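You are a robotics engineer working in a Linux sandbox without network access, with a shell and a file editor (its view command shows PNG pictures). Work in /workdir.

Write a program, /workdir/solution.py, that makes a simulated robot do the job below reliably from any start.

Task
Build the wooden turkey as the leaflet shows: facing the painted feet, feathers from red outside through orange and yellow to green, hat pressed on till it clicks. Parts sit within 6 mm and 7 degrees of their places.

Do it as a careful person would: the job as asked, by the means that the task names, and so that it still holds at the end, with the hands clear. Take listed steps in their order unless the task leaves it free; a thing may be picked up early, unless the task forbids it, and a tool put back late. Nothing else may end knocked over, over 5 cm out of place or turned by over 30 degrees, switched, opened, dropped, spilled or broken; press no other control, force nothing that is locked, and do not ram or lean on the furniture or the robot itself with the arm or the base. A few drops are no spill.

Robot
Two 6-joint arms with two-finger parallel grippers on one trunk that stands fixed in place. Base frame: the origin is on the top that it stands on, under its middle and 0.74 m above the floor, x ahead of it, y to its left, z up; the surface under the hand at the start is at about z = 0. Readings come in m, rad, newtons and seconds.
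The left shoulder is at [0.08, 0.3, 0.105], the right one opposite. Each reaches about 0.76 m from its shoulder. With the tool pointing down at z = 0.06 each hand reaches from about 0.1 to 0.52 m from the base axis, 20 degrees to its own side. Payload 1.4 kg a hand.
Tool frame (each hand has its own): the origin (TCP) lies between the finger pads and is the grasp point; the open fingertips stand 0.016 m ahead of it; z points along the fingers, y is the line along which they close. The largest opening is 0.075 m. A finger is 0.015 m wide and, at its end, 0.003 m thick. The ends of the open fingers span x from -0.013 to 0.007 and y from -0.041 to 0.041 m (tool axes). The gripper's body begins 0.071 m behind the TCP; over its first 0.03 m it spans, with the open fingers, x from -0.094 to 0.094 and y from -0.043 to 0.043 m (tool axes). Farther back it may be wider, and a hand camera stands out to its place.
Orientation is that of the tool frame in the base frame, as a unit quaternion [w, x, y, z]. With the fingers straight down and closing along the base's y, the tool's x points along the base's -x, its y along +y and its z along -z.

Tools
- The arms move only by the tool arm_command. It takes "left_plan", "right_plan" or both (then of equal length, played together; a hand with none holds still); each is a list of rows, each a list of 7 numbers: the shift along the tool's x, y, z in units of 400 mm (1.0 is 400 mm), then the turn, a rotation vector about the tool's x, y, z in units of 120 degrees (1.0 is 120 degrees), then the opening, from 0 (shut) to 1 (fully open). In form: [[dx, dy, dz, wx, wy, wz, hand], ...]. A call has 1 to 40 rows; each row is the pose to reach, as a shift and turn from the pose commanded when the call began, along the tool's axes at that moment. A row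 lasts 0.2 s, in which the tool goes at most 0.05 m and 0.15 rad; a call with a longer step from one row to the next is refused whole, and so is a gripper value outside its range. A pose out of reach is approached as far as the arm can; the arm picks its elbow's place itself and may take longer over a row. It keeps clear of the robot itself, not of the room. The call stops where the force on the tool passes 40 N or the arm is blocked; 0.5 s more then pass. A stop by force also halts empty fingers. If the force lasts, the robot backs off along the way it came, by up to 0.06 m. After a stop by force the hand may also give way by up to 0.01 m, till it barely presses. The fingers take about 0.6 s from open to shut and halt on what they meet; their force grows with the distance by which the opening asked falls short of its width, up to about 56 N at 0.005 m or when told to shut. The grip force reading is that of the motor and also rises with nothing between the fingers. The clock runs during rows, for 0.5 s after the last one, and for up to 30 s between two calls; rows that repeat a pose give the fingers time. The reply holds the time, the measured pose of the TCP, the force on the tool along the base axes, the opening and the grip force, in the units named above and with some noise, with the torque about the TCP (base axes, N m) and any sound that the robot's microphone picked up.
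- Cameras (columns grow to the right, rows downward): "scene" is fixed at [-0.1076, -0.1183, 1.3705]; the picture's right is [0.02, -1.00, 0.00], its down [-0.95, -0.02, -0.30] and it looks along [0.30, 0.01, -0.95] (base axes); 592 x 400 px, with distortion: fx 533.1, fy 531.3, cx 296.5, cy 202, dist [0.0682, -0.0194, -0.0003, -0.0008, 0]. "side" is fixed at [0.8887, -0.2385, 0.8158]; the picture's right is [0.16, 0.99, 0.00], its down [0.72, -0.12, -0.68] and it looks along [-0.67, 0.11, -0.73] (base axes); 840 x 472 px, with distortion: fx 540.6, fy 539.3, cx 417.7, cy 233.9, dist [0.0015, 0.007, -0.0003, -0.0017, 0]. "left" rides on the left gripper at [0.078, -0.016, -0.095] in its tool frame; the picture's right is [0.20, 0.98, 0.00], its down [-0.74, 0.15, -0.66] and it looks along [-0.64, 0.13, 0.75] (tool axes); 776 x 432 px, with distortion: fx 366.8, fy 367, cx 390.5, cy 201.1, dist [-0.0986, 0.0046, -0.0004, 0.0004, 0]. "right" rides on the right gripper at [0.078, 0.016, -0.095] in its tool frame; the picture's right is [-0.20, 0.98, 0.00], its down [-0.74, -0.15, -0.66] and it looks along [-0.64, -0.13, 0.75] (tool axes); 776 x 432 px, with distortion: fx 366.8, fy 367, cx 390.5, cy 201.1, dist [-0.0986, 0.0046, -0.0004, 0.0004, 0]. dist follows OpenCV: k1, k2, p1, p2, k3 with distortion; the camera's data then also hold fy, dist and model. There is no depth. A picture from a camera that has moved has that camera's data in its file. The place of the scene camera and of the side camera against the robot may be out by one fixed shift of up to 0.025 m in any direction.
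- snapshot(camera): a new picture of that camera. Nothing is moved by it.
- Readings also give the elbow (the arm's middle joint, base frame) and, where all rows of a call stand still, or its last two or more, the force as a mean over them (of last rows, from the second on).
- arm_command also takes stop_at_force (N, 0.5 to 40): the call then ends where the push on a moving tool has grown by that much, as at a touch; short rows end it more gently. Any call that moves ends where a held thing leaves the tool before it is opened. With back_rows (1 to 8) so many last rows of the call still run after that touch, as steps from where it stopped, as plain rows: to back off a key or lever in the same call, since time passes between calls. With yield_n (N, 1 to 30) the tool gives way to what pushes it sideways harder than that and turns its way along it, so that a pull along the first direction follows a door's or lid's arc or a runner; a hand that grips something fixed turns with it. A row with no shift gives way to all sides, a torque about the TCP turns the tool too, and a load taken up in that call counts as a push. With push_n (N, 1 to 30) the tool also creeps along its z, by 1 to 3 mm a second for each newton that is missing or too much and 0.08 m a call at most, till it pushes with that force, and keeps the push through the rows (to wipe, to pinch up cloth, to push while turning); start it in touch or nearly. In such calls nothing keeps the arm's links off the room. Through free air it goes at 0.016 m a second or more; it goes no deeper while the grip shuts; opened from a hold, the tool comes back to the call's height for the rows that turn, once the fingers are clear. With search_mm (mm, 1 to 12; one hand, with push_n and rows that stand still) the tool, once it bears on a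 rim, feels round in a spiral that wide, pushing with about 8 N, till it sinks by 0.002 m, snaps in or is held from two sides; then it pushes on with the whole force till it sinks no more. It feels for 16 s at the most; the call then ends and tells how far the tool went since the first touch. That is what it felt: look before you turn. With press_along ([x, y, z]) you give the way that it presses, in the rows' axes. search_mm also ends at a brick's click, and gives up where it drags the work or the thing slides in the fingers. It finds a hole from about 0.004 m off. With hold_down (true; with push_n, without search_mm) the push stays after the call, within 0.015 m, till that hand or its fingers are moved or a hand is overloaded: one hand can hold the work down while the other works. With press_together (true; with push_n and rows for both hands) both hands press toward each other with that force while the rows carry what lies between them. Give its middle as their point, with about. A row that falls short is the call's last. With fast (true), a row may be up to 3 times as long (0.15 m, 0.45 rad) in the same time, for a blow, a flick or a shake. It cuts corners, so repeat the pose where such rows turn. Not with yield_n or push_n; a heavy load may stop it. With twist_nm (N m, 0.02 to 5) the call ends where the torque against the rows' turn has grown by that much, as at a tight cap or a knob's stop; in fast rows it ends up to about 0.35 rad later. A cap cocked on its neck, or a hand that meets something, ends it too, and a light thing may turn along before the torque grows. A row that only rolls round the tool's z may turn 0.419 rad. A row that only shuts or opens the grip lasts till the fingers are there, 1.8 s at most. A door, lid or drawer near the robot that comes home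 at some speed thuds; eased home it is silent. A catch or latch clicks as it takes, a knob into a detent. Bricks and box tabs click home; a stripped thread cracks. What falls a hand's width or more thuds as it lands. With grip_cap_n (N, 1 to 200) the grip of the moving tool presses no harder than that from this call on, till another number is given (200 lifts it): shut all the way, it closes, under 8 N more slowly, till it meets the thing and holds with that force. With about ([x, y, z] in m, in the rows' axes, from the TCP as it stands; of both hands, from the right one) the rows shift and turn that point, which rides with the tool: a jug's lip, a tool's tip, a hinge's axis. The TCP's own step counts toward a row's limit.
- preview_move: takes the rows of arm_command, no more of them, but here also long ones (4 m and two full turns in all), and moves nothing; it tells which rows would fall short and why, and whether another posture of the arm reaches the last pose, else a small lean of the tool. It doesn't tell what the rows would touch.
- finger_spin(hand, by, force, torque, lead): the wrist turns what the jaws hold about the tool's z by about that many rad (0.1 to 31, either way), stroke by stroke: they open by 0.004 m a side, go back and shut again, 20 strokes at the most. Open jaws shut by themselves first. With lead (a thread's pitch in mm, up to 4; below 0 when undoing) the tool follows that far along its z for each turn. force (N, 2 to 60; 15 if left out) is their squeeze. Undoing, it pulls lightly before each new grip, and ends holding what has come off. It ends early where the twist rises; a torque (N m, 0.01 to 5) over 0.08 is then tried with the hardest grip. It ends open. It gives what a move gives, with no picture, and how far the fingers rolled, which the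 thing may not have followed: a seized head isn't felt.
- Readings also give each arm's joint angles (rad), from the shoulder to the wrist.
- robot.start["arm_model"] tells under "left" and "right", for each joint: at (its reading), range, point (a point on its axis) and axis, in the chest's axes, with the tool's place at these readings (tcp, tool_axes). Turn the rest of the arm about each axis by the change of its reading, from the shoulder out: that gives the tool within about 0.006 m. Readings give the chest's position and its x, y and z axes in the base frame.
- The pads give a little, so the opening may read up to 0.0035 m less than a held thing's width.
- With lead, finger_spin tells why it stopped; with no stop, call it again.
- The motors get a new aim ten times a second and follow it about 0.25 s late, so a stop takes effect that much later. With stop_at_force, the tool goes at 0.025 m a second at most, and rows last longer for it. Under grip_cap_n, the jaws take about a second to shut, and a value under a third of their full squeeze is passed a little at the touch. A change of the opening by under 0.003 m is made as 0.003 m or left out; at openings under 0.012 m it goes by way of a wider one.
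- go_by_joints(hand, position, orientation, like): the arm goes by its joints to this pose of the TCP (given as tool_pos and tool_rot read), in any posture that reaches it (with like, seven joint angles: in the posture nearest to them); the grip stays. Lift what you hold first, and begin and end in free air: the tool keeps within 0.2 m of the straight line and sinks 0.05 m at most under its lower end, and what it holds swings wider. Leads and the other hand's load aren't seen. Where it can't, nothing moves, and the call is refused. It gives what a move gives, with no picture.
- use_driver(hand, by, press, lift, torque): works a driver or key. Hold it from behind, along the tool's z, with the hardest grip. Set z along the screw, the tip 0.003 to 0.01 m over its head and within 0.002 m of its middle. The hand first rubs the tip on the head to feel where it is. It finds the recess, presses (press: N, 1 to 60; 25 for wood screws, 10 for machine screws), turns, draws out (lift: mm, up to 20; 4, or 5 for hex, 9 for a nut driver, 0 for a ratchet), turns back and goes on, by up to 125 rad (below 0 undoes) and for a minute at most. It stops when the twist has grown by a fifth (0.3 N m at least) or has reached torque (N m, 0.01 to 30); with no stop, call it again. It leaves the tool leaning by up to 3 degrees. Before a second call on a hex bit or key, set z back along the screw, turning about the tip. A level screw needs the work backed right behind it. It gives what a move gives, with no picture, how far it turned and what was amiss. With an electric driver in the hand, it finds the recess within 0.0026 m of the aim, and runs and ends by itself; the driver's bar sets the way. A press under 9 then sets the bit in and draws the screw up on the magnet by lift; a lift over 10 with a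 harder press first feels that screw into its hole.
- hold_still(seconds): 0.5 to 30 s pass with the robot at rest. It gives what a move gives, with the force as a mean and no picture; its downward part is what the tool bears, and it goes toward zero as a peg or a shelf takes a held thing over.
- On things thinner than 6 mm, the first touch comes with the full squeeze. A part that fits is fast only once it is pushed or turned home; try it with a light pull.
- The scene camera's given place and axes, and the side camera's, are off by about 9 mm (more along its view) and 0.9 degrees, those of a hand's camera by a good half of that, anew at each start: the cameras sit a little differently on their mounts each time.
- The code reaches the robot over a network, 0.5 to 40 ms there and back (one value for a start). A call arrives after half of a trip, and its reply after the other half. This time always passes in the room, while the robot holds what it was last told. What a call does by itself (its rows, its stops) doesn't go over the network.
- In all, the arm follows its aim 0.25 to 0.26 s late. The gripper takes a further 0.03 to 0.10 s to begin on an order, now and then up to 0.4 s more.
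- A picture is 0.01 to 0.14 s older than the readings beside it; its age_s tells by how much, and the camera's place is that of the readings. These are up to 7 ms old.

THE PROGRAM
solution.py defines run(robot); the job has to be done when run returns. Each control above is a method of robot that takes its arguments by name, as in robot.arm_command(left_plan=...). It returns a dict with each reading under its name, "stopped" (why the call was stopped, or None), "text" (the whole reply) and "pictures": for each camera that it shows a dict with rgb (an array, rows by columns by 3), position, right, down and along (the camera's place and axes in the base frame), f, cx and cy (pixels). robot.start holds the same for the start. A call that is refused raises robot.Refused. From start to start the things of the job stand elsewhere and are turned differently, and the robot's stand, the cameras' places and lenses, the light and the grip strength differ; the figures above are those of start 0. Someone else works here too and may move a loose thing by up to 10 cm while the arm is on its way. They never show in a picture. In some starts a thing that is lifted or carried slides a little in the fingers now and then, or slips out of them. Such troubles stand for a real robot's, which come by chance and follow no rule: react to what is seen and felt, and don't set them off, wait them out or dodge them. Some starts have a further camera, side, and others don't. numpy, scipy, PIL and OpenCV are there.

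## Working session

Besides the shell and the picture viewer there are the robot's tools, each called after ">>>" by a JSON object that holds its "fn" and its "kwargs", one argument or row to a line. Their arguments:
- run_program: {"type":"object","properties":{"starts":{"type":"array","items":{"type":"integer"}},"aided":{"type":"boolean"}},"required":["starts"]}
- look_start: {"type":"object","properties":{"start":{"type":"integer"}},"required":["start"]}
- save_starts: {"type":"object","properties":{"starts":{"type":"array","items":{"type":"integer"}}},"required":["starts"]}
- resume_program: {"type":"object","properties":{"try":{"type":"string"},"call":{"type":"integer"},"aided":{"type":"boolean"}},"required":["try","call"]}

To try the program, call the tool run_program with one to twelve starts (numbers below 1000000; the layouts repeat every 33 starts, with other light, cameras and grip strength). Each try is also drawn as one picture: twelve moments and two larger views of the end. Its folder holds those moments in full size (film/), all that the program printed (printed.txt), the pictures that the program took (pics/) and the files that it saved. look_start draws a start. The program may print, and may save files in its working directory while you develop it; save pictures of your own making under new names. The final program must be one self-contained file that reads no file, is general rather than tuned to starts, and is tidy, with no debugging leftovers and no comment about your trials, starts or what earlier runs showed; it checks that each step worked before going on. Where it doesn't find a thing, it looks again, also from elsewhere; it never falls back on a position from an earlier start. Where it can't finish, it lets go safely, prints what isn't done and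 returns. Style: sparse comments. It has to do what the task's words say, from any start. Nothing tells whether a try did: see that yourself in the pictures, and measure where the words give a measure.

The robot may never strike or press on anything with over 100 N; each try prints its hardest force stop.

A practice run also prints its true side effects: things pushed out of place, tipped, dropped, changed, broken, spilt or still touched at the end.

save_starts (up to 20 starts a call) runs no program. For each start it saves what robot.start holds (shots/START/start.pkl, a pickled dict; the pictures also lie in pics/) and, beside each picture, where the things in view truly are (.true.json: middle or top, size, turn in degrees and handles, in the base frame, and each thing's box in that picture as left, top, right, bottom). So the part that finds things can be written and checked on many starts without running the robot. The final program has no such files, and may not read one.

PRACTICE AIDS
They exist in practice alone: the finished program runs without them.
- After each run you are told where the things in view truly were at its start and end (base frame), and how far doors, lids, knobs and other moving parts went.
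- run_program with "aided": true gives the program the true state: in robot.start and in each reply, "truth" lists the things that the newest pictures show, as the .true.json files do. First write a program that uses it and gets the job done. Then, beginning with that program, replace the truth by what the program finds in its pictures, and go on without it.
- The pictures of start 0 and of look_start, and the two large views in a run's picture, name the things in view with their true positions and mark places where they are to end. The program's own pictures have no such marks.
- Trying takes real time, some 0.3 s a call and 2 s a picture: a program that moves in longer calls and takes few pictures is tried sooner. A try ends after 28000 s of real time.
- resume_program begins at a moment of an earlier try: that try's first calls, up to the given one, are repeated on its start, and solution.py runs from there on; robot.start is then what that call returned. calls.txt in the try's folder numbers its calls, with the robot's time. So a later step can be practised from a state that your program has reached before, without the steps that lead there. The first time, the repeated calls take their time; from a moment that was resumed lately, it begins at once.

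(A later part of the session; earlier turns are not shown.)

```bash
cd /workdir; N=26 W=135 dev/S 035 | grep -v "no way is found" | grep -v "NOT DONE" | cut -c1-135
```

```text
## 035_start18 time 1384 1258 1066 1066.7 click True ho 19 helper 3 short 1 1 -0 -0 0 0 2 2 2 2 1 1 -0 -0 -1 -1 1 1 0 0 -0 -0 
  SHIFT 38 head on table [-4.3  5.8 -1. ] 14deg
  SHIFT 41 head on table [-9.4 10.3 -1.2] 2deg
  SHIFT 62 head on table [ 7.9 -8.6  0.1] 10deg
  SHIFT 65 head on table [ 0.3  1.5 -0.6] 7deg
  SHIFT 76 head on table [-2.   0.   0.1] 12deg
  SHIFT 87 head on table [-0.2 -0.9 -0.4] 7deg
  DROPPING wing call 110 at [ 276.1 -403.4   74.4]
!!! MISHAP call 116 the wing has slipped out of the fingers
  FOUND wing in side at [ 254.1 -427.6   29. ] z [-0.8 -0.6 -0. ] in None was None
  SHIFT 123 wing on table [ 6.6 -3.5  0.1] 1deg
  SHIFT 126 head on table [ 0.5 -0.8 -0.2] 25deg
  DROPPING wing call 237 at [ 365.1 -342.8  103.2]
!!! MISHAP call 243 the wing has slipped out of the fingers
  FOUND wing in scene at [ 368.4 -342.4   29. ] z [-0.5 -0.9 -0. ] in None was None
  DROPPING head call 340 at [ 536.6 -406.1  259.8]
  REPLY 342 None | heard: thud
!!! MISHAP call 346 the head has slipped out of the fingers
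  FOUND head in scene at [ 503.2 -314.7    9.5] z [-1.  -0.1  0.1] in None was None
  SHIFT 452 stand on table [ 0.5 -7.7 -0.1] 1deg
  DROPPING red call 598 at [405.6 133.7 225.4]
  REPLY 600 None | heard: thud
!!! MISHAP call 604 the red has slipped out of the fingers
  FOUND red in scene at [409.2 140.8  75.6] z [-0.1 -0.   1. ] in quiver was None
  DROPPING orange call 721 at [363.4 123.7 160.9]
!!! MISHAP call 727 the orange has slipped out of the fingers
  FOUND orange in scene at [398.8  25.5   2.9] z [ 0.8 -0.6 -0. ] in None was None
## 035_start20 time 189 141 138 161.1 click False ho 0 helper 0 short 1 1 
  DROPPING body call 79 at [ 192.3 -405.2  139.7]
!!! MISHAP call 85 the body has slipped out of the fingers
  FOUND body in scene at [ 265.2 -399.    43.9] z [ 1.  -0.1  0. ] in None was None
  FOUND body in right at [ 266.1 -399.9   38.4] z [ 1. -0. -0.] in None was [ 264.5 -399.2   43.9]
  SHIFT 110 head on table [-1.3  2.3 -9.8] 180deg
## 035_start21 time 1817 1661 1148 1319.7 click True ho 8 helper 0 short 1 1 1 1 1 1 2 2 1 1 1 1 -1 -1 1 1 -1 -1 -4 -4 1 1 
  FOUND wing in right at [ 299.3 -427.4   31.9] z [-0.  0.  1.] in rack was None
  SHIFT 226 wing in hand [ 5.5 -0.4 -0.3] 10deg
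!!! MISHAP call 226 the wing or its place has shifted
!!! MISHAP call 284 the wing does not go home
!!! MISHAP call 320 the wing does not go home
!!! MISHAP call 383 the wing does not go home
!!! MISHAP call 415 the wing does not go home
!!! MISHAP call 443 the wing does not go home
!!! MISHAP call 471 the wing does not go home
!!! MISHAP call 504 the wing does not go home
  DROPPING red call 774 at [416.5  43.9 380.6]
  REPLY 776 None | heard: thud, thud
!!! MISHAP call 780 the red has slipped out of the fingers
  FOUND red in scene at [435.3  87.5   2.9] z [ 0.6  0.8 -0. ] in None was None
!!! MISHAP GIVEN UP red
  DROPPING orange call 844 at [279.2  97.2 131.3]
## 035_start22 time 2348 2139 1378 1843.1 click True ho 13 helper 1 short 1 1 2 2 0 0 2 2 -2 -2 1 1 0 0 0 0 2 2 4 4 
  FOUND wing in right at [ 243.4 -571.9   32.3] z [-0.  0.  1.] in rack was None
survey done; missing ['wing']
  SHIFT 45 tail in hand [ 2.2 -0.1  5.4] 0deg
  SHIFT 66 head on table [-2.  -0.7 -9.9] 180deg
  SHIFT 82 body in hand [ 1.3 -0.1 11.2] 3deg
!!! MISHAP call 82 the body or its place has shifted
  FOUND wing in right at [ 200.  -473.6   32. ] z [ 0. -0.  1.] in rack was None
!!! MISHAP call 394 the right arm cannot follow the way planned
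!!! MISHAP call 403 the hat is not as it was thought to be
  FOUND hat in right at [ 165.7 -170.    14.9] z [-0. -0.  1.] in None was [  85.8 -140.6   14.7]
  DROPPING hat call 433 at [ 209.1 -138.7  143.9]
  REPLY 435 None | heard: thud
!!! MISHAP call 439 the hat has slipped out of the fingers
  FOUND hat in scene at [ 211.1 -121.6   14.8] z [ 0. -0.  1.] in None was None
  DROPPING orange call 870 at [332.1 231.8 243.8]
  REPLY 872 None | heard: thud
!!! MISHAP call 876 the orange has slipped out of the fingers
  FOUND orange in scene at [287.3 162.3  24.9] z [-0.4 -0.9  0. ] in None was None
!!! MISHAP call 947 the right arm was stopped: stopped in row 3 (right hand): the held thing left the tool; the commanded pose is now t
  SHIFT 955 orange on table [10.1 -3.2  0.2] 10deg
!!! MISHAP call 966 the right arm was stopped: stopped in row 3 (right hand): the held thing left the tool; the commanded pose is now t
  SHIFT 976 orange on table [ 5.1 -0.6 -0. ] 11deg
!!! MISHAP call 1006 the orange is not as it was thought to be
!!! MISHAP call 1021 the orange is not as it was thought to be
## 035_start23 time 1580 1395 1106 1254.1 click True ho 11 helper 5 short 2 2 2 2 2 2 -0 -0 1 1 -1 -1 0 0 1 1 4 4 3 3 
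  DROPPING wing call 116 at [ 317.  -294.4  190.1]
  REPLY 118 None | heard: thud, thud
!!! MISHAP call 122 the wing has slipped out of the fingers
  FOUND wing in side at [ 460.  -342.5    3. ] z [-1.  -0.2  0. ] in None was None
!!! MISHAP call 190 the fingers shut to 0 mm on the wing
!!! MISHAP call 212 the fingers shut to 0 mm on the wing
  SHIFT 218 wing on table [18.8 -3.6  0.2] 28deg
  DROPPING hat call 375 at [ 270.9 -341.7  127.7]
  REPLY 377 None | heard: thud
!!! MISHAP call 381 the hat has slipped out of the fingers
  FOUND hat in side at [ 332.7 -298.7   14.8] z [-0. -0.  1.] in None was None
  DROPPING red call 450 at [251.6 -27.3 188.7]
!!! MISHAP call 456 the red has slipped out of the fingers
  FOUND red in scene at [312.8   0.1   3. ] z [-0.2  1.   0. ] in None was None
  SHIFT 465 red on table [-5.4 -1.2 -0.1] 7deg
  SHIFT 470 red on table [15.3 -3.4  0.1] 10deg
  SHIFT 568 red on table [-5.9  5.4 -0.2] 4deg
  SHIFT 576 red on table [-11.3  -0.8   0.6] 7deg
!!! MISHAP call 585 the red is not as it was thought to be
  FOUND red in left at [308.9  -0.   16.1] z [-0.2  1.   0.2] in None was [309.   -0.3   3.2]
  DROPPING orange call 776 at [344.4 187.6 127.5]
!!! MISHAP call 782 the orange has slipped out of the fingers
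  FOUND orange in scene at [442.1 201.1   2.9] z [ 0.8 -0.5 -0. ] in None was None
## 035_start24 time 776 489 380 661.7 click False ho 0 helper 0 short 1 1 
  FOUND orange in left at [293.4 165.4  75.9] z [ 0. -0.  1.] in quiver was None
  DROPPING body call 81 at [ 166.6 -509.6  160.3]
  REPLY 83 None | heard: thud
!!! MISHAP call 87 the body has slipped out of the fingers
  FOUND wing in left at [ 223.4 -413.6   28.1] z [ 0.2 -0.5 -0.8] in None was None
!!! MISHAP call 164 the body is not found
  SHIFT 173 stand on table [ 2.1 -6.3 -0. ] 0deg
  SHIFT 173 rack on table [ 1.1 -6.3  0. ] 0deg
  SHIFT 173 quiver on table [ 3.2 -6.1 -0. ] 0deg
  SHIFT 173 wing on table [  8.2 -37.5 -24. ] 35deg
  SHIFT 173 head on table [ 1.1 -6.9 -0. ] 0deg
  SHIFT 173 hat on table [ 2.6 -5.7  0. ] 0deg
  FOUND body in right at [ 222.7 -550.6   49.8] z [ 0.2 -0.9  0.3] in None was None
!!! MISHAP call 220 the body is not as it was thought to be
!!! MISHAP call 299 the body is not found
!!! MISHAP call 376 the body is not found
```

```bash
cd /workdir; W=200 dev/L 035_start21 | grep -v "fingers [lr]" | awk '/step 2 wing/{f=1} f' | grep -B30 -A22 -m1 "does not go home" | cut -c1-170
```

```text
  look 226 right wing+(59/54,44,s1,x0)(59/54,44,s1,x0)(73/58,42,s3,x6) [9 seen]
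!!! MISHAP call 226 the wing or its place has shifted
 > recover call 226 []
  look 229 right wing+(57/55,114,s1,x7)(58/55,114,s1,x7)(68/62,109,s5,x3) [10 seen]
=== step 3 wing call 229 t=249.0 real 326
 > seat call 229 wing right at [ 3.3  0.6 22.6] z[10.  0. -2.] w6 open36 cost1.5
  look 232 right wing+(71/67,109,s1,x0)(71/67,109,s1,x0)(68/66,110,s5,x2) [9 seen]
    tip call 232 [-0.2 -0.1 13.9] rot [-0.2  0.   0.1] sd [0.9 0.2 0.2] F [-1.0, -2.1, -1.6]
    tip call 234 [0.3 0.1 2.2] rot [-0.   0.4 -0.1] sd [1.  0.6 0.6] F [0.8, 2.4, 1.7]
  look 235 right wing+(66/57,108,s1,x0)(67/58,108,s1,x0)(65/59,96,s5,x3) [10 seen]
    tip call 235 [-0.4  0.   1.6] rot [ 0.1  0.8 -0.2] sd [0.8 0.2 0.2] F [0.8, 2.4, 1.7]
    tip call 237 [ 0.4 -0.7 -0.5] rot [-0.2 -0.8 -0.1] sd [0.8 0.6 0.5] F [1.4, 1.6, 1.6]
    tip call 241 [-0.8 -2.1 -1.1] rot [-0.4 -0.5 -0.2] sd [0.8 0.6 0.6] F [-0.5, 0.6, -0.6]
    tip call 243 [-0.3 -2.7 -1.2] rot [-0.7 -1.3 -0.7] sd [0.9 0.7 0.6] F [1.4, 3.1, 2.7]
    tip call 247 [ 0.9 -3.  -1.2] rot [-0.6 -1.5 -0.3] sd [0.9 0.8 0.7] F [-0.3, 2.1, -0.6]
    tip call 251 [ 1.  -4.9 -1.6] rot [-0.8 -1.4 -0.5] sd [0.9 0.8 0.7] F [-0.9, 1.0, -0.6]
    tip call 255 [-0.1 -1.6  2.3] rot [-0.3 -0.1 -0. ] sd [1.8 3.1 2.3] F [1.8, 2.4, 1.1]
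  look 256 right wing+(66/57,108,s1,x0)(66/57,108,s1,x0)(64/60,95,s5,x3) [10 seen]
    tip call 256 [-0.   0.3  2.8] rot [-0.5  0.2  0. ] sd [0.7 0.2 0.2] F [1.8, 2.4, 1.1]
    tip call 258 [ 0.4 -0.3 -0.2] rot [-0.2 -0.8 -0.2] sd [0.8 0.5 0.5] F [1.0, 1.9, 2.3]
    tip call 262 [ 0.2 -1.3 -0.4] rot [-0.5 -0.7 -0.2] sd [0.8 0.6 0.6] F [-1.3, 0.9, 0.1]
    tip call 266 [-3.7 -1.8 -3.2] rot [-0.  -0.1 -0.4] sd [0.8 0.7 0.7] F [0.0, 1.1, -0.9]
    tip call 268 [-2.2  0.3 -2.6] rot [-0.3 -1.1 -0.3] sd [0.9 0.8 0.7] F [-0.3, 1.7, 3.4]
    tip call 272 [-3.  -0.8 -7.3] rot [-0.  -0.1 -0.3] sd [0.9 0.8 0.8] F [-1.0, -1.2, -2.5]
  look 276 right wing+(61/48,80,s1,x0)(62/47,78,s1,x0)(63/51,81,s4,x1) [10 seen]
    tip call 276 [-1.9  0.1 -8.5] rot [-1.  -1.4 -1.3] sd [0.6 0.2 0.2] F [-0.4, -0.1, 1.4]
  look 280 right wing+(62/51,78,s1,x0)(62/51,78,s1,x0)(67/56,77,s4,x1) [10 seen]
    tip call 280 [-1.3 -0.5 -8.6] rot [-1.  -2.5 -1. ] sd [0.6 0.2 0.2] F [0.0, 0.7, 3.4]
  look 284 right wing+(65/55,76,s1,x1)(65/55,76,s1,x1)(66/57,78,s4,x0) [10 seen]
    tip call 284 [ 0.3 -0.1 -8.7] rot [-1.7 -3.2 -1. ] sd [0.6 0.2 0.2] F [0.2, 0.2, 3.1]
!!! MISHAP call 284 the wing does not go home
 > recover call 284 []
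  look 287 right wing+(69/59,109,s1,x3)(69/59,109,s1,x3)(74/65,107,s5,x0) [10 seen]
=== step 3 wing call 287 t=357.1 real 509
 > seat call 287 wing right at [ 3.   0.7 22.6] z[10.  0. -2.] w6 open36 cost2.2
  look 290 right wing+(68/58,109,s1,x3)(69/58,109,s1,x3)(71/62,108,s5,x0) [10 seen]
    tip call 290 [-0.7  0.2 12.7] rot [ 0.1  0.5 -0.1] sd [0.5 0.3 0.2] F [-1.9, -1.0, -1.7]
    tip call 292 [-0.   0.   1.8] rot [0.  0.1 0.1] sd [0.6 0.7 0.6] F [2.7, 2.5, 1.9]
  look 293 right body+(54/54,74,s1,x5)(55/55,74,s1,x5)(99/99,69,s25,x2) wing+(66/56,106,s1,x1)(65/56,109,s1,x2)(62/55,107,s5,x0) [10 seen]
    tip call 293 [-2.3 -2.6  1.2] rot [ 0.9 -0.3  1.1] sd [0.7 0.3 0.2] F [2.7, 2.5, 1.9]
    tip call 295 [-0.9 -1.3  1.4] rot [ 0.   0.  -0.1] sd [0.8 0.6 0.5] F [1.4, 1.9, 0.2]
  look 296 right wing+(65/56,109,s1,x2)(65/56,109,s1,x2)(64/58,106,s5,x1) [10 seen]
    tip call 296 [-0.4  0.5  2.4] rot [0.1 0.  0.4] sd [0.6 0.2 0.1] F [1.4, 1.9, 0.2]
    tip call 298 [ 0.1 -1.1 -0.6] rot [-0.2 -0.8 -0.5] sd [0.7 0.6 0.5] F [0.8, 2.0, 1.8]
    tip call 302 [ 0.3 -2.1 -0.7] rot [-0.4 -0.7 -0.3] sd [0.7 0.6 0.6] F [-0.8, 0.9, -1.2]
    tip call 306 [-2.5 -1.  -5. ] rot [0.2 0.1 0.1] sd [0.7 0.7 0.6] F [-1.1, -0.1, -0.7]
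    tip call 308 [-1.8 -0.2 -5.7] rot [-0.2 -0.3 -0.2] sd [0.7 0.8 0.7] F [2.1, 1.2, 4.3]
  look 312 right wing+(66/55,77,s1,x1)(66/55,77,s1,x1)(69/57,74,s5,x1) [10 seen]
    tip call 312 [-0.9 -0.5 -9.4] rot [-0.4 -1.8 -1.2] sd [0.4 0.2 0.1] F [-0.9, 0.2, 1.7]
  look 316 right body+(59/59,113,s1,x18)(52/51,112,s1,x9)(97/96,113,s9,x2) wing+(65/57,77,s1,x1)(66/58,76,s1,x1)(68/57,72,s5,x0) [10 seen]
    tip call 316 [-0.2 -0.3 -9.3] rot [-1.1 -2.1 -1.6] sd [0.4 0.2 0.2] F [-1.2, 0.3, 3.3]
  look 320 right wing+(69/61,74,s1,x1)(70/61,74,s1,x1)(76/65,69,s5,x0) [10 seen]
    tip call 320 [ 0.6 -0.3 -9.3] rot [-1.4 -2.9 -1.4] sd [0.4 0.2 0.2] F [0.0, 1.7, 3.8]
```

```bash
cd /workdir; ls; wc -l src/*.py; cat solution.py; ls runs | tail -20; cat dev/stub
```

```text
dev
log.txt
pics
runs
shots
solution.py
src
start0
   205 src/a_base.py
   168 src/b_shapes.py
   227 src/c_kit.py
   294 src/d_vision.py
   352 src/e_world.py
   147 src/f_find.py
   158 src/g_space.py
   259 src/h_plan.py
   219 src/i_pilot.py
    78 src/j_seek.py
   392 src/k_job.py
  2499 total
import os,sys; os.environ['OMP_NUM_THREADS']=os.environ['OPENBLAS_NUM_THREADS']='1'; sys.path.insert(0,'/workdir/dev')
from dbg import *
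cv2.setNumThreads(1)
def run(robot): whole(robot,drop=0.4)
032_start4
032_start5
032_start6
033_start6
034_start10
034_start11
034_start12
034_start13
034_start14
034_start15
034_start16
034_start17
034_start8
034_start9
035_start18
035_start20
035_start21
035_start22
035_start23
035_start24
#!/bin/bash
# stub "args"
cat > /workdir/solution.py <<EOF
import os,sys; os.environ['OMP_NUM_THREADS']=os.environ['OPENBLAS_NUM_THREADS']='1'; sys.path.insert(0,'/workdir/dev')
from dbg import *
cv2.setNumThreads(1)
def run(robot): whole(robot${1:+,$1})
EOF
```

```bash
cd /workdir; cat src/k_job.py
```

```text
from j_seek import *

# ---------------------------------------------------------------- the job

ASIDES = ((0, 0), (0, 0), (0, 1.2), (0, -1.2), (1.2, 0), (-1.2, 0), (0, 0))
LEANS = ((0, 0), (0, 0), (1.5, 0), (-1.5, 0), (0, 2.5), (0, -2.5))
TRIES_PER_STEP = 10


def strayed(A, B, thing, mm, degrees):
    """Is the thing's pose B that far from A?"""
    middles = [apply(T, thing.shape.middle) for T in (A, B)]
    return np.linalg.norm(middles[0] - middles[1]) > mm / 1000 or gap(A, B)[1] > rad(degrees)


class Builder(Seeker):
    def __init__(self, robot):
        super().__init__(robot)
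        self.steps = build_steps(self.world)
        self.way_out = dict.fromkeys(HANDS)
        self.hat_clicked, self.trying = False, []

    # ---- taking

    def back_out(self, hand, pace=0.01):
        """Leave a tight place by the way noted on going in."""
        if self.way_out[hand]:
            (opening, goal), self.way_out[hand] = self.way_out[hand], None
            if not self.arms[hand].held and opening:
                self.set_fingers(hand, opening)
            self.slide(hand, goal, pace=pace, roughly=True)

    def reach_for(self, thing, hold):
        """Go to a part and put the open fingers around it, by the cameras of the hands there."""
        hand, arm, planned, name = hold.hand, self.arms[hold.hand], thing.pose(), thing.name
        eyes = [other_hand(hand), hand] if isinstance(thing.parent, Arm) else [hand]
        self.set_fingers(hand, hold.opening)
        self.travel(hand, self.angles_for(hand, shifted(hold.tool(planned), hold.back)))
        self.way_out[hand] = hold.opening, arm.pose()
        for share in (1, 0.35, 0, 0, 0):
            if share < 1:
                self.slide(hand, shifted(hold.tool(thing.pose()), hold.back * share), pace=0.01 if share else 0.006)
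            seen = self.sees(thing, eyes)
            self.world.sort_feathers()
            if seen is False or thing.name != name or strayed(planned, thing.pose(), thing, 15, 12 if name != "hat" else 90):
                raise Mishap(f"the {name} is not as it was thought to be")
            if gap(arm.pose(), hold.tool(thing.pose()))[0] < 0.0025:
                break

    def close_on(self, thing, hold):
        """Shut the fingers on a part and hang it on that hand."""
        hand, arm = hold.hand, self.arms[hold.hand]
        self.set_fingers(hand, 0)
        if abs(arm.width - hold.grasp.width + 0.0015) > 0.0035:
            thing.misses += 1
            raise Mishap(f"the fingers shut to {arm.width * 1000:.0f} mm on the {thing.name}")
        thing.rebase(arm, hold.turn)
        arm.held, arm.grasp = thing, hold.grasp
        A = adjoint(inv(thing.local))
        skewed = math.degrees(min(gap(hold.turn, t)[1] for t in thing.kind.turns))
        thing.loosen(A @ spread(np.array([0.4, 2.5, 0.4]) + skewed / 5, np.array([2.5, 0.8, 2.5]) + skewed / 3) @ A.T)
        self.centre_in_hand(arm)

    def centre_in_hand(self, arm):
        """A gripped part lies midway between the pads and square to them."""
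        thing, G = arm.held, arm.grasp.pose
        off = unstep(thing.local @ G)
        square = step(off * [1, 0, 1, 0, 1, 0]) @ inv(G)
        lean = 0.3 if abs(G[1, 1]) > 0.9 and thing.name != "hat" else 3.0
        A = adjoint(thing.local)
        H = A.T @ np.diag([0, 1 / 0.0002 ** 2, 0, 1 / rad(lean) ** 2, 0, 1 / rad(lean) ** 2]) @ A
        self.world.belief.update(arm, thing, square, H)

    def pick(self, thing, hold):
        hand, site = hold.hand, site_of(thing)
        self.trying = [(hand, hold.tool(site.pose))]
        self.make_way(hand, *(shifted(hold.tool(site.pose), away) for away in (0, hold.back, site.axis * site.rise)))
        self.reach_for(thing, hold)
        site, holder = site_of(thing), thing.parent
        self.close_on(thing, hold)
        self.way_out[hand] = None, shifted(self.arms[hand].pose(), site.axis * site.rise)
        if holder:
            self.draw_out(hand, site, holder)
        else:
            self.back_out(hand, 0.007)
        self.check_held(hand)

    def draw_out(self, hand, site, holder):
        """Pull a part from its socket. A part that leans binds there and lifts the holder, which weighs the hand down."""
        arm = self.arms[hand]
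        thing, pivot = arm.held, pose(-Z * arm.held.kind.tenon / 2)
        seat = (thing.pose() @ pivot)[:3, 3]
        for lean in LEANS:
            now = thing.pose() @ pivot
            upright = frame(now[:3, 3] + site.axis * (site.axis @ (seat - now[:3, 3])), site.axis, now[:3, 1])
            start = upright @ pose(R=rot(np.radians([*lean, 0]))) @ inv(pivot) @ inv(thing.local)
            out = shifted(start, site.axis * site.rise)
            self.slide(hand, start, out, pace=0.006, touching=True)
            if self.shortfall(hand, out, site.axis) > 0.005:
                self.slide(hand, shifted(out, site.axis * 0.008), pace=0.006, touching=True)
            if self.shortfall(hand, out, site.axis) < 0.005 and self.reply[hand + "_wrist_force"] @ site.axis > -4.5 - 10 * thing.kind.mass:
                self.way_out[hand] = None
                return
            for shaken in holder.chain():
                shaken.loosen(shaken.leeway())
        self.slide(hand, start, pace=0.006, touching=True)
        arm.held = None
        thing.rebase(holder)
        self.way_out[hand] = arm.grasp.width + 0.01, arm.pose() @ pose(-STANDOFF * Z)
        raise Mishap(f"the {thing.name} sticks in the {holder.name}")

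    def shortfall(self, hand, goal, axis):
        return (goal[:3, 3] - self.arms[hand].pose()[:3, 3]) @ axis

    def check_held(self, hand):
        thing = self.arms[hand].held
        if self.sees(thing, [hand]) is False:
            raise Mishap(f"the {thing.name} does not sit in the fingers as it should")

    def hand_over(self, thing, meeting):
        giver, taker = self.arms[meeting.giver.hand], meeting.taker
        self.make_way(giver.hand, meeting.site @ inv(thing.local))
        self.travel(giver.hand, self.angles_for(giver.hand, meeting.site @ inv(thing.local)))
        taker.back = -STANDOFF * taker.tool(thing.pose())[:3, 2]
        self.reach_for(thing, taker)
        self.close_on(thing, taker)
        giver.held, self.way_out[taker.hand] = None, None
        self.way_out[giver.hand] = giver.grasp.width + HANDOVER_GAPE, giver.pose() @ pose(-STANDOFF * Z)
        self.back_out(giver.hand)
        self.check_held(taker.hand)

    # ---- setting in

    def tip_offset(self, step, thing):
        """Where the tip of the part's tenon is, from the middle of the socket's mouth."""
        return apply(inv(step.pose()) @ thing.pose(), -Z * thing.kind.tenon) + Z * (thing.kind.tenon - thing.kind.depth)

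    def tip_doubt(self, step, thing):
        A = (inv(step.pose()) @ thing.pose())[:3, :3] @ adjoint(pose(Z * thing.kind.tenon))[:3]
        return A @ self.world.belief.doubt(step.owner, thing) @ A.T

    def helper_view(self, step, hand, unsure):
        """Let the free hand's camera see the socket across the direction that is least sure."""
        T = step.pose()
        q = self.viewpoint(hand, apply(T, 0.012 * Z), 0.17, 0.3,
                           lambda sight: 1.5 * np.abs(sight @ T[:3, 1]) - 3 * np.abs(sight @ T[:3, :2] @ unsure))
        try:
            if q is not None:
                self.travel(hand, q)
        except NoWay:
            return False
        return q is not None

    def seat(self, step, thing, hold):
        """Bring the tenon over the socket by sight and push it home; lift and aim anew where it meets the rim."""
        hand, arm, depth = hold.hand, self.arms[hold.hand], thing.kind.depth
        eyes, misses, socket, in_hand = [hand], 0, step.pose(), thing.local

        def tool(height, aside=(0, 0)):
            return step.pose() @ pose([*aside, height + depth]) @ hold.turn @ inv(thing.local)

        def watch():
            for eye in eyes:
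                self.look(eye)
            self.way_out[hand] = None, tool(HOVER)
            if thing.misses or step.owner.misses or strayed(socket, step.pose(), thing, 15, 12) or strayed(in_hand, thing.local, thing, 8, 8):
                raise Mishap(f"the {thing.name} or its place has shifted")
            return self.tip_offset(step, thing)

        def sinks(aside):
            for height in (-0.004, -0.008):
                for radius in (0, 0.0015, 0.003):
                    ring = [tool(height, aside + radius * np.array([math.cos(a), math.sin(a)])) for a in np.arange(9 if radius else 0) * math.pi / 4]
                    self.slide(hand, *ring, tool(height, aside), pace=0.0015 if radius else 0.0025, touching=True)
                    if self.tip_offset(step, thing)[2] < height + 0.003:
                        break
                else:
                    return False
            return True

        self.trying = [(hand, tool(-depth))]
        self.make_way(hand, tool(HOVER), tool(-depth), shifted(tool(-depth), hold.back))
        self.travel(hand, self.angles_for(hand, tool(HOVER)))
        watch()
        self.clicked = False
        for attempt in range(24):
            doubts, ways = np.linalg.eigh(self.tip_doubt(step, thing)[:2, :2])
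            if len(eyes) == 1 and (misses == 2 or attempt == 0 and doubts.sum() > 0.001 ** 2):
                eyes += [other_hand(hand)] * self.helper_view(step, other_hand(hand), ways[:, 1])
            aside = np.array(ASIDES[misses % len(ASIDES)]) / 1000
            self.slide(hand, tool(0.011, aside), tool(0.0025, aside), pace=0.003)
            allowed = 0.001 + 0.00005 * attempt
            if np.abs(self.tip_offset(step, thing)[:2] - aside).max() > 1.6 * allowed or np.abs(watch()[:2] - aside).max() > allowed:
                continue
            if sinks(aside):
                break
            misses += 1
            self.slide(hand, shifted(arm.pose(), 0.011 * step.pose()[:3, 2]), pace=0.006)
            for shaken in step.owner.chain():
                shaken.loosen(0.1 * shaken.leeway())
        else:
            raise Mishap(f"the {thing.name} does not go in")
        for extra in (0.001, 0.004, 0.008):
            self.slide(hand, tool(-depth - extra), pace=0.004, touching=True)
            if thing.name == "hat":
                self.press_hat(hand, step)
            self.relax(hand)
            offset = watch()
            if offset[2] < 0.0025 - depth and (self.clicked or thing.name != "hat"):
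                break
        if not self.clicked and (offset[2] > 0.005 - depth or np.abs(offset[:2]).max() > 0.004):
            raise Mishap(f"the {thing.name} does not go home")
        self.let_go(step, thing, hold)

    def press_hat(self, hand, step):
        for force in HAT_FORCES:
            if not self.clicked:
                self.press(hand, step.pose(), force)
        self.hat_clicked = self.clicked

    def let_go(self, step, thing, hold):
        hand, arm = hold.hand, self.arms[hold.hand]
        arm.held = None
        thing.stand_in(step.owner, step.socket)
        thing.loosen(spread(np.array([0, 0, 2]), 0))
        self.way_out[hand] = hold.opening, shifted(arm.pose(), hold.back)
        self.set_fingers(hand, hold.opening)
        self.make_way(hand, self.way_out[hand][1])
        self.back_out(hand, 0.007)
        if not self.sees(thing, [hand]):
            self.confirm([thing])

    def set_down(self, arm):
        """Lay what the hand holds on a free spot of the table, as nearly at rest as the hand can."""
        thing, rng, count = arm.held, self.world.rng, 1500
        choice, tilt = rng.integers(0, len(thing.kind.rests), count), rng.uniform(0, 1.5, count) * rng.integers(0, 2, count)
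        poses = np.array([shifted(lying(thing.shape, rot(Z * rng.uniform(0, 7)) @ rot(X * a) @ rot(Z * rng.uniform(0, 7)) @ thing.kind.rests[k][:3, :3]),
                                  [*FOOT[arm.hand][:2] + rng.uniform([0.15, -0.25], [0.42, 0.25]), 0.002]) for k, a in zip(choice, tilt)])
        reached = np.flatnonzero(arm.solve(poses @ inv(thing.local))[1] > 0.25)
        space, actual = Space(self.world, arm.hand, alone=True), Grasp(inv(thing.local), arm.grasp.width, 0)
        for k in reached[np.argsort((tilt + 0.3 * choice)[reached])]:
            if clearance([(thing.shape, poses[k:k + 1], 0)], space.obstacles()[1:], 0.04)[0] < 0.04:
                continue
            for hold in holds(self.world, Site(thing, poses[k]), arm.hand, [actual]):
                if np.allclose(hold.turn, np.eye(4)):
                    self.make_way(arm.hand, hold.tool(poses[k]))
                    self.travel(arm.hand, self.angles_for(arm.hand, shifted(hold.tool(poses[k]), 0.03 * Z)))
                    self.slide(arm.hand, shifted(hold.tool(poses[k]), -0.003 * Z), pace=0.005, touching=True)
                    self.lose(arm)
                    self.way_out[arm.hand] = hold.opening, shifted(arm.pose(), hold.back)
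                    self.back_out(arm.hand)
                    self.look_at(poses[k, :3, 3])
                    return
        raise Mishap(f"there is no place to put the {thing.name} down")

    # ---- the steps

    def lose(self, arm):
        thing, arm.held = arm.held, None
        thing.reset(None, thing.pose(), spread(0, 0))
        thing.found = False

    def holder(self):
        return next((arm for arm in self.arms.values() if arm.held), None)

    def spares(self, step):
        self.world.sort_feathers()
        placed = [s.part() for s in self.steps]
        return [t for t in self.world.named(step.name) if t.known() and t not in placed]

    def fetch(self, step):
        """Find a part for the step and pick it up."""
        if not step.owner.known():
            self.hunt(step.owner.known, step.owner.middle())
        if not self.spares(step):
            lost = [t for t in self.world.named(step.name) if not t.known()]
            self.hunt(lambda: self.spares(step) or step.part(), (lost or [step.owner])[0].middle())
        for _ in range(4):
            self.confirm([t for t in self.spares(step) if not t.parent and t.looks < 2 or t.name == "head" and not t.face_votes], 1)
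        if step.part():
            return
        if not step.owner.known() or not self.spares(step):
            step.failures += 3
            raise Mishap(f"the {step.name if step.owner.known() else step.owner.name} is not found")
        plan = step.route_from_rest(self.spares(step))
        if plan is None:
            self.confirm(self.spares(step) + [step.owner])
            raise Mishap(f"no way is found to set in the {step.name}")
        self.pick(plan.thing, plan.first)

    def carry_out(self, step):
        if self.holder() and self.holder().held.name != step.name:
            self.look_at(step.pose()[:3, 3], near=0.22)
            if step.part():
                return
            self.set_down(self.holder())
        if not self.holder():
            self.fetch(step)
        if self.holder() and not step.owner.known():
            self.hunt(step.owner.known, step.owner.middle())
        for _ in range(5):
            arm = self.holder()
            plan = arm and step.owner.known() and step.route_from_hand(arm)
            if not plan:
                break
            if plan.meetings:
                self.hand_over(arm.held, plan.meetings[0])
            else:
                self.seat(step, arm.held, plan.last)
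        if self.holder():
            self.set_down(self.holder())
        if not step.part():
            raise Mishap(f"the {step.name} is not in its place")

    def recover(self):
        """Get the hands out of tight places and see how things stand."""
        for arm in self.arms.values():
            if arm.emptied():
                self.lose(arm)
        for arm in sorted(self.arms.values(), key=lambda a: bool(a.held)):
            self.back_out(arm.hand)
        if self.holder() and self.sees(self.holder().held, [self.holder().hand]) is False:
            self.find_in_hand(self.holder())
        if self.doubted():
            for hand in HANDS:
                self.scan(self.look(hand))
        doubted = self.doubted()
        if doubted or not all(t.found for t in self.world.things):
            self.overview()
            self.confirm(doubted)

    def doubted(self):
        return [t for t in self.world.known() if t.misses and not isinstance(t.parent, Arm)]

    def find_in_hand(self, arm):
        """Look more widely for a part that has slid in the fingers, with both cameras; else put it down."""
        thing, helper = arm.held, other_hand(arm.hand)
        for size in (4, 10):
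            thing.loosen(size * thing.leeway())
            if self.sees(thing, [arm.hand]) or self.look_at(thing.middle(), [helper], 0.2, lambda sight: 0 * sight[:, 0]) and self.seen[thing]:
                return
        self.set_down(arm)

    def open_steps(self):
        return [s for s in self.steps if not s.part()]

    def build(self):
        """Work through the leaflet until a last look finds every part in its place."""
        step, upset = self.steps[0], False
        for _ in range(150):
            try:
                if upset:
                    self.recover()
                upset = False
                if not self.open_steps():
                    self.confirm([s.part() for s in self.steps], 5)
                if not self.open_steps() or step.failures > TRIES_PER_STEP:
                    return
                step = self.open_steps()[0]
                self.carry_out(step)
            except (Mishap, self.robot.Refused) as trouble:
                print(f"{step.name}: {trouble}")
                self.world.failed_poses += self.trying
                step.failures, upset, self.trying = step.failures + 1, True, []
                if step.failures > 2 * TRIES_PER_STEP:
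                    return

    def finish(self):
        """Empty the hands, take them clear and tell what is not done."""
        for _ in range(3):
            try:
                for hand in HANDS:
                    self.back_out(hand)
                if self.holder():
                    self.set_down(self.holder())
                for hand in HANDS:
                    self.park(hand)
                break
            except (Mishap, self.robot.Refused) as trouble:
                print(f"clearing the hands: {trouble}")
        undone = [s.name for s in self.open_steps()] + ["the hat's click"] * (not self.hat_clicked)
        print("Not done: " + ", ".join(undone) if undone else "The turkey is built.")


def run(robot):
    builder = Builder(robot)
    try:
        builder.survey()
    except (Mishap, robot.Refused) as trouble:
        print(f"looking round: {trouble}")
    builder.build()
    builder.finish()
```

```bash
cd /workdir; cat src/a_base.py src/b_shapes.py
```

```text
import functools
import heapq
import itertools
import math
import re

import cv2
import numpy as np
from scipy.optimize import linear_sum_assignment
from scipy.spatial.transform import Rotation

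X, Y, Z = np.eye(3)
HANDS = ("left", "right")
rad = math.radians


# ---------------------------------------------------------------- rigid motions

def unit(v):
    v = np.asarray(v, float)
    return v / (np.linalg.norm(v, axis=-1, keepdims=True) + 1e-12)


def rot(w):
    return cv2.Rodrigues(np.asarray(w, float))[0]


def rotvec(R):
    return Rotation.from_matrix(R).as_rotvec()


def pose(p=(0, 0, 0), R=None):
    T = np.eye(4)
    T[:3, 3] = p
    if R is not None:
        T[:3, :3] = R
    return T


def turn(axis, angle):
    return pose(R=rot(np.asarray(axis) * angle))


def inv(T):
    out = np.zeros_like(T)
    Rt = np.swapaxes(T[..., :3, :3], -1, -2)
    out[..., :3, :3] = Rt
    out[..., :3, 3] = -(Rt @ T[..., :3, 3:])[..., 0]
    out[..., 3, 3] = 1
    return out


def apply(T, p):
    return np.asarray(p) @ T[:3, :3].T + T[:3, 3]


def step(v):
    """Pose from a shift and a rotation vector."""
    return pose(v[:3], rot(v[3:]))


def unstep(T):
    return np.concatenate([T[:3, 3], rotvec(T[:3, :3])])


def gap(A, B):
    """Distance and angle between two poses."""
    c = (np.trace(A[:3, :3].T @ B[:3, :3]) - 1) / 2
    return float(np.linalg.norm(A[:3, 3] - B[:3, 3])), math.acos(min(1.0, max(-1.0, c)))


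def blend(A, B, s):
    d = rotvec(A[:3, :3].T @ B[:3, :3])
    return pose(A[:3, 3] + s * (B[:3, 3] - A[:3, 3]), A[:3, :3] @ rot(d * s))


def shifted(T, d):
    out = T.copy()
    out[..., :3, 3] += d
    return out


def frame(p, z, y):
    """Pose at p with the given z axis and its y axis as near to y as can be."""
    z = unit(z)
    x = unit(np.cross(y, z))
    return pose(p, np.column_stack([x, np.cross(z, x), z]))


def skew(v):
    S = np.zeros(v.shape[:-1] + (3, 3))
    S[..., 0, 1], S[..., 0, 2], S[..., 1, 2] = -v[..., 2], v[..., 1], -v[..., 0]
    return S - np.swapaxes(S, -1, -2)


def adjoint(T):
    """Turns a step in the axes of T into a step in the axes that T is given in."""
    A = np.zeros((6, 6))
    A[:3, :3] = A[3:, 3:] = T[:3, :3]
    A[:3, 3:] = skew(T[:3, 3]) @ T[:3, :3]
    return A


def root(S):
    sizes, axes = np.linalg.eigh(S)
    return axes * np.sqrt(np.maximum(sizes, 1e-14))


def spread(mm, degrees):
    """Covariance of a step, from its deviations along and about the three axes."""
    return np.diag(np.concatenate([np.ones(3) * mm / 1000, np.radians(np.ones(3) * degrees)]) ** 2)


# ---------------------------------------------------------------- arm kinematics

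FOOT = {"left": np.array([0.06, 0.3, 0.105]), "right": np.array([0.06, -0.3, 0.105])}
LINKS = np.array([[0, 0, 0], [0.02, 0, 0], [0, 0, 0.264], [-0.06, 0, 0.245], [0, 0, 0.074], [0, 0, 0]])
AXES = (2, 1, 1, 1, 0, 2)
TCP = np.array([0.044, 0, 0.1663])
FOREARM = math.hypot(0.06, 0.245)
CRANK = math.atan2(0.06, 0.245)
Q_LOW = np.array([-2.55, -1.535, 0.035, -1.535, -1.535, -2.059])
Q_HIGH = np.array([2.55, 2.059, 3.054, 1.535, 1.535, 2.059])
Q_SIGN = {"left": np.array([-1, 1, 1, 1, -1, -1]), "right": np.ones(6)}
Q_ZERO = np.array([0, 0, 0, 0, math.pi / 2, 0])
CAMERA_AT = {"left": np.array([0.078, -0.016, -0.095]), "right": np.array([0.078, 0.016, -0.095])}
MASSES = ((1, (0, 0, 0.13), 1.3), (2, (-0.055, 0, 0.125), 0.9), (3, (-0.04, 0, 0.06), 0.45),
          (4, (0, 0, 0.03), 0.38), (5, (0.005, 0, 0.09), 0.6))
STIFFNESS = np.array([80, 80, 80, 10, 10, 10])
OPENING = 0.075


def other_hand(hand):
    return HANDS[hand == "left"]


def joints_of(hand, reading):
    return (np.delete(np.asarray(reading, float), 2) - Q_ZERO) * Q_SIGN[hand]


def link_frames(hand, q):
    """Frames of the six links and the tool, for joint angles of shape (..., 6)."""
    q = np.asarray(q, float)
    out = np.zeros(q.shape[:-1] + (7, 4, 4))
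    T = np.broadcast_to(pose(FOOT[hand]), q.shape[:-1] + (4, 4))
    for i, a in enumerate(AXES):
        L = np.zeros(q.shape[:-1] + (4, 4))
        b, c = (a + 1) % 3, (a + 2) % 3
        co, si = np.cos(q[..., i]), np.sin(q[..., i])
        L[..., a, a] = L[..., 3, 3] = 1
        L[..., b, b] = L[..., c, c] = co
        L[..., c, b], L[..., b, c] = si, -si
        L[..., :3, 3] = LINKS[i]
        T = T @ L
        out[..., i, :, :] = T
    out[..., 6, :, :] = T @ pose(TCP)
    return out


def forward(hand, q):
    return link_frames(hand, q)[..., 6, :, :]


def inverse(hand, T):
    """Joint angles for tool poses (..., 4, 4), and their room to the joints' ends (below 0: out of reach)."""
    R = T[..., :3, :3]
    w = T[..., :3, 3] - R @ TCP - FOOT[hand]
    q0 = np.arctan2(w[..., 1], w[..., 0])
    c, s = np.cos(q0), np.sin(q0)
    zr, zn = R[..., 0, 2] * c + R[..., 1, 2] * s, -R[..., 0, 2] * s + R[..., 1, 2] * c
    pitch = np.arctan2(zr, R[..., 2, 2])
    pitch = np.where(pitch < -1.0, pitch + 2 * math.pi, pitch)
    q4 = -np.arcsin(np.clip(zn, -1, 1))
    across = np.stack([np.cos(pitch) * c, np.cos(pitch) * s, -np.sin(pitch)], -1)
    q5 = np.arctan2(-(R[..., :, 1] * across).sum(-1), (R[..., :, 0] * across).sum(-1))
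    r = np.hypot(w[..., 0], w[..., 1]) - LINKS[1, 0] - LINKS[4, 2] * np.sin(pitch)
    h = w[..., 2] - LINKS[4, 2] * np.cos(pitch)
    upper = LINKS[2, 2]
    ce = (r * r + h * h - upper ** 2 - FOREARM ** 2) / (2 * upper * FOREARM)
    bend = np.arccos(np.clip(ce, -1, 1))
    q1 = np.arctan2(r, h) - np.arctan2(FOREARM * np.sin(bend), upper + FOREARM * np.cos(bend))
    q2 = bend + CRANK
    q = np.stack([q0, q1, q2, pitch - q1 - q2, q4, q5], -1)
    room = np.minimum(q - Q_LOW, Q_HIGH - q).min(-1)
    room = np.minimum(room, np.where(ce > 1, 1 - ce - 0.2, 0.5 * (bend - 0.4)))
    return q, np.minimum(room, 4 * (np.hypot(w[..., 0], w[..., 1]) - 0.04))


def joint_twists(frames):
    """The step of the tool, in base axes, per radian of each joint (6 x 6)."""
    axes = frames[range(6), :3, AXES]
    return np.hstack([np.cross(frames[:6, :3, 3], axes), axes]).T


def joint_loads(frames, point, force):
    """The torques about the joints of a force at a point."""
    axes = np.stack([frames[..., i, :3, a] for i, a in enumerate(AXES)], -2)
    return (axes * np.cross(point - frames[..., :6, :3, 3], force)).sum(-1)


def gravity_torques(frames, load=0.0):
    torques = np.zeros(6)
    for link, point, mass in MASSES + ((6, (0, 0, 0), load),):
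        torques[:link + 1] += joint_loads(frames, apply(frames[link], point), -9.81 * mass * Z)[:link + 1]
    return torques
from a_base import *
from scipy.spatial import ConvexHull

# ---------------------------------------------------------------- shapes

PAINTS = ("grey", "black", "stand", "pine", "body", "head", "wing", "red", "orange", "yellow", "green", "paper")
LIGHT = len(PAINTS)
SHARP, SMOOTH, MARK = range(3)


class Solid:
    """A convex piece of a thing."""

    def __init__(self, points, paint):
        self.hull = hull = ConvexHull(points)
        self.corners = hull.points[hull.vertices]
        _, first, self.faces = np.unique(hull.equations.round(5) + 0.0, axis=0, return_index=True, return_inverse=True)
        self.normals, self.offsets = hull.equations[first, :3], hull.equations[first, 3]
        self.paint = PAINTS.index(paint)
        self.middle = (self.corners.min(0) + self.corners.max(0)) / 2
        self.half = self.corners.max(0) - self.middle
        self.radius = np.linalg.norm(self.corners - self.middle, axis=1).max()

    def edges(self):
        for i, (simplex, others) in enumerate(zip(self.hull.simplices, self.hull.neighbors)):
            for k, j in enumerate(others):
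                if j > i and self.faces[i] != self.faces[j]:
                    yield *self.hull.points[np.delete(simplex, k)], self.faces[i], self.faces[j]

    def across(self, face, a, b):
        """The way from the edge a-b over the given face to its far side."""
        on = self.corners[np.abs(self.corners @ self.normals[face] + self.offsets[face]) < 2e-5]
        side = np.cross(self.normals[face], unit(b - a))
        reach = (on - a) @ side
        return side * reach[np.abs(reach).argmax()]

    def skin(self, spacing):
        """Points about so far apart on the surface, corners and edges first."""
        triangles = self.hull.points[self.hull.simplices]
        count = int(4 * self.radius / spacing) + 2
        a, b = (g.ravel() for g in np.meshgrid(*[np.linspace(0, 1, count)] * 2))
        mix = np.column_stack([a, b, 1 - a - b])[a + b < 1.0001]
        rims = [np.linspace(p, q, count) for p, q, f, g in self.edges() if self.normals[f] @ self.normals[g] < 0.8]
        pool, chosen = np.concatenate([self.corners, *rims, (mix @ triangles).reshape(-1, 3)]), []
        while len(pool):
            chosen.append(pool[0])
            near = spacing * (0.4 if len(chosen) < min(len(self.corners), 10) else 0.9)
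            pool = pool[((pool - pool[0]) ** 2).sum(1) > near ** 2]
        return np.array(chosen)

    def distance(self, points, cap):
        """At most the points' distances from the solid (below 0 inside); rough beyond cap."""
        out = np.abs(points - self.middle) - self.half
        out = np.sqrt((np.maximum(out, 0) ** 2).sum(-1))
        near = out < cap
        planes = (points[near] @ self.normals.T + self.offsets).max(-1)
        out[near] = np.where(planes < 0, planes, np.maximum(planes, out[near]))
        return out


class Shape:
    """Convex solids (given in mm), with sample points on the edges that a camera can see."""

    def __init__(self):
        self.solids, self.rows, self.bare = [], [], []

    def edge(self, a, b, n1, n2, w1, w2, kind, paint, tone=0):
        count = max(1, round(np.linalg.norm(b - a) / 0.001))
        points = a + (np.arange(count)[:, None] + 0.5) / count * (b - a)
        rest = np.concatenate([(b - a) / count, n1, n2, w1, w2, [kind, paint, tone, len(self.solids) - 1]])
        self.rows.append(np.hstack([points, np.tile(rest, (count, 1))]))

    def add(self, points, paint="black", seen=True):
        solid = Solid(np.asarray(points, float) / 1000, paint)
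        self.solids.append(solid)
        for a, b, f1, f2 in solid.edges() if seen else ():
            n1, n2 = solid.normals[f1], solid.normals[f2]
            self.edge(a, b, n1, n2, solid.across(f1, a, b), solid.across(f2, a, b),
                      SHARP if n1 @ n2 < 0.5 else SMOOTH, solid.paint)
        return self

    def mark(self, T, outline, tone, width=None):
        """A darker (tone -1) or lighter (+1) patch in the x-y plane of T."""
        points = apply(T, np.column_stack([np.asarray(outline) / 1000, np.zeros(len(outline))]))
        for a, b in zip(points, np.roll(points, -1, 0)):
            side = np.cross(T[:3, 2], unit(b - a))
            reach = (points - a) @ side
            reach = reach[np.abs(reach).argmax()]
            inward = side * (reach if width is None else math.copysign(width / 1000, reach))
            self.edge(a, b, T[:3, 2], T[:3, 2], inward, inward, MARK, LIGHT, tone)
        return self

    def done(self, spacing=None):
        rows = np.concatenate([np.zeros((0, 22))] + self.rows)
        for i, solid in enumerate(self.solids):
            buried = (solid.distance(rows[:, :3], 0.01) < 2e-4) & (rows[:, 21] != i) & (rows[:, 18] != MARK)
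            for n in (rows[:, 6:9], rows[:, 9:12]) if buried.any() else ():
                keep = ~(buried & (solid.distance(rows[:, :3] + n * 3e-4, 0.01) < 1e-4))
                rows[~keep, 18] = -1
        rows = rows[rows[:, 18] >= 0]
        self.points, self.tangent, self.n1, self.n2, self.w1, self.w2 = np.split(rows[:, :18], 6, axis=1)
        self.kind, self.paint, self.tone = rows[:, 18:21].astype(int).T
        self.rank = np.arange(len(rows)) * 0.6180339887 % 1
        self.corners = np.concatenate([s.corners for s in self.solids])
        self.middle = (self.corners.min(0) + self.corners.max(0)) / 2
        self.half = self.corners.max(0) - self.middle
        self.radius = np.linalg.norm(self.corners - self.middle, axis=1).max()
        if spacing:
            self.probes = np.concatenate([s.skin(spacing / 1000) for s in self.solids])
        self.rows = None
        return self

    def distance(self, points, cap=0.05):
        return np.minimum.reduce([s.distance(points, cap) for s in self.solids])


def lump(*solids, spacing=None, paint="black"):
    """A shape that hides and blocks, but is not looked for."""
    shape = Shape()
    for points in solids:
        shape.add(points, paint, seen=False)
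    return shape.done(spacing)


def box(x, y, z):
    return [(a, b, c) for a in x for b in y for c in z]


def plate(outline, thickness):
    return [(x, y, z) for x, z in outline for y in (-thickness / 2, thickness / 2)]


def mirrored(half):
    return list(half) + [(-x, z) for x, z in half[::-1] if x]


def arc(radius, height, start, end, count):
    return [(radius * math.sin(a), height + radius * math.cos(a)) for a in np.radians(np.linspace(start, end, count))]


def drum(*rings, count=32, x=0):
    turns = np.linspace(0, 2 * math.pi, count, endpoint=False)
    return [(x + r * math.cos(a), r * math.sin(a), z) for r, z in rings for a in turns]


def tenon(width, depth, length, chamfer=1.5):
    w, d = width / 2, depth / 2
    return box((-w, w), (-d, d), (0, chamfer - length)) + box((chamfer - w, w - chamfer), (chamfer - d, d - chamfer), [-length])


def oblong(width, depth):
    return mirrored([(width / 2, -depth / 2), (width / 2, depth / 2)])


def stroke(a, b, width):
    a, b = np.array(a, float), np.array(b, float)
    n = unit([a[1] - b[1], b[0] - a[0]]) * width / 2
    return [a + n, b + n, b - n, a - n]


def at(x, y, z, lean=0):
    """A frame at a place in mm, leaning by so many degrees toward +x."""
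    return pose(np.array([x, y, z]) / 1000, rot(Y * rad(lean)))


def face(y):
    """The frame of a plate's face: its x and y are the plate's x and z."""
    return pose([0, y / 1000, 0], np.column_stack([X, Z, Y * np.sign(y)]))
```

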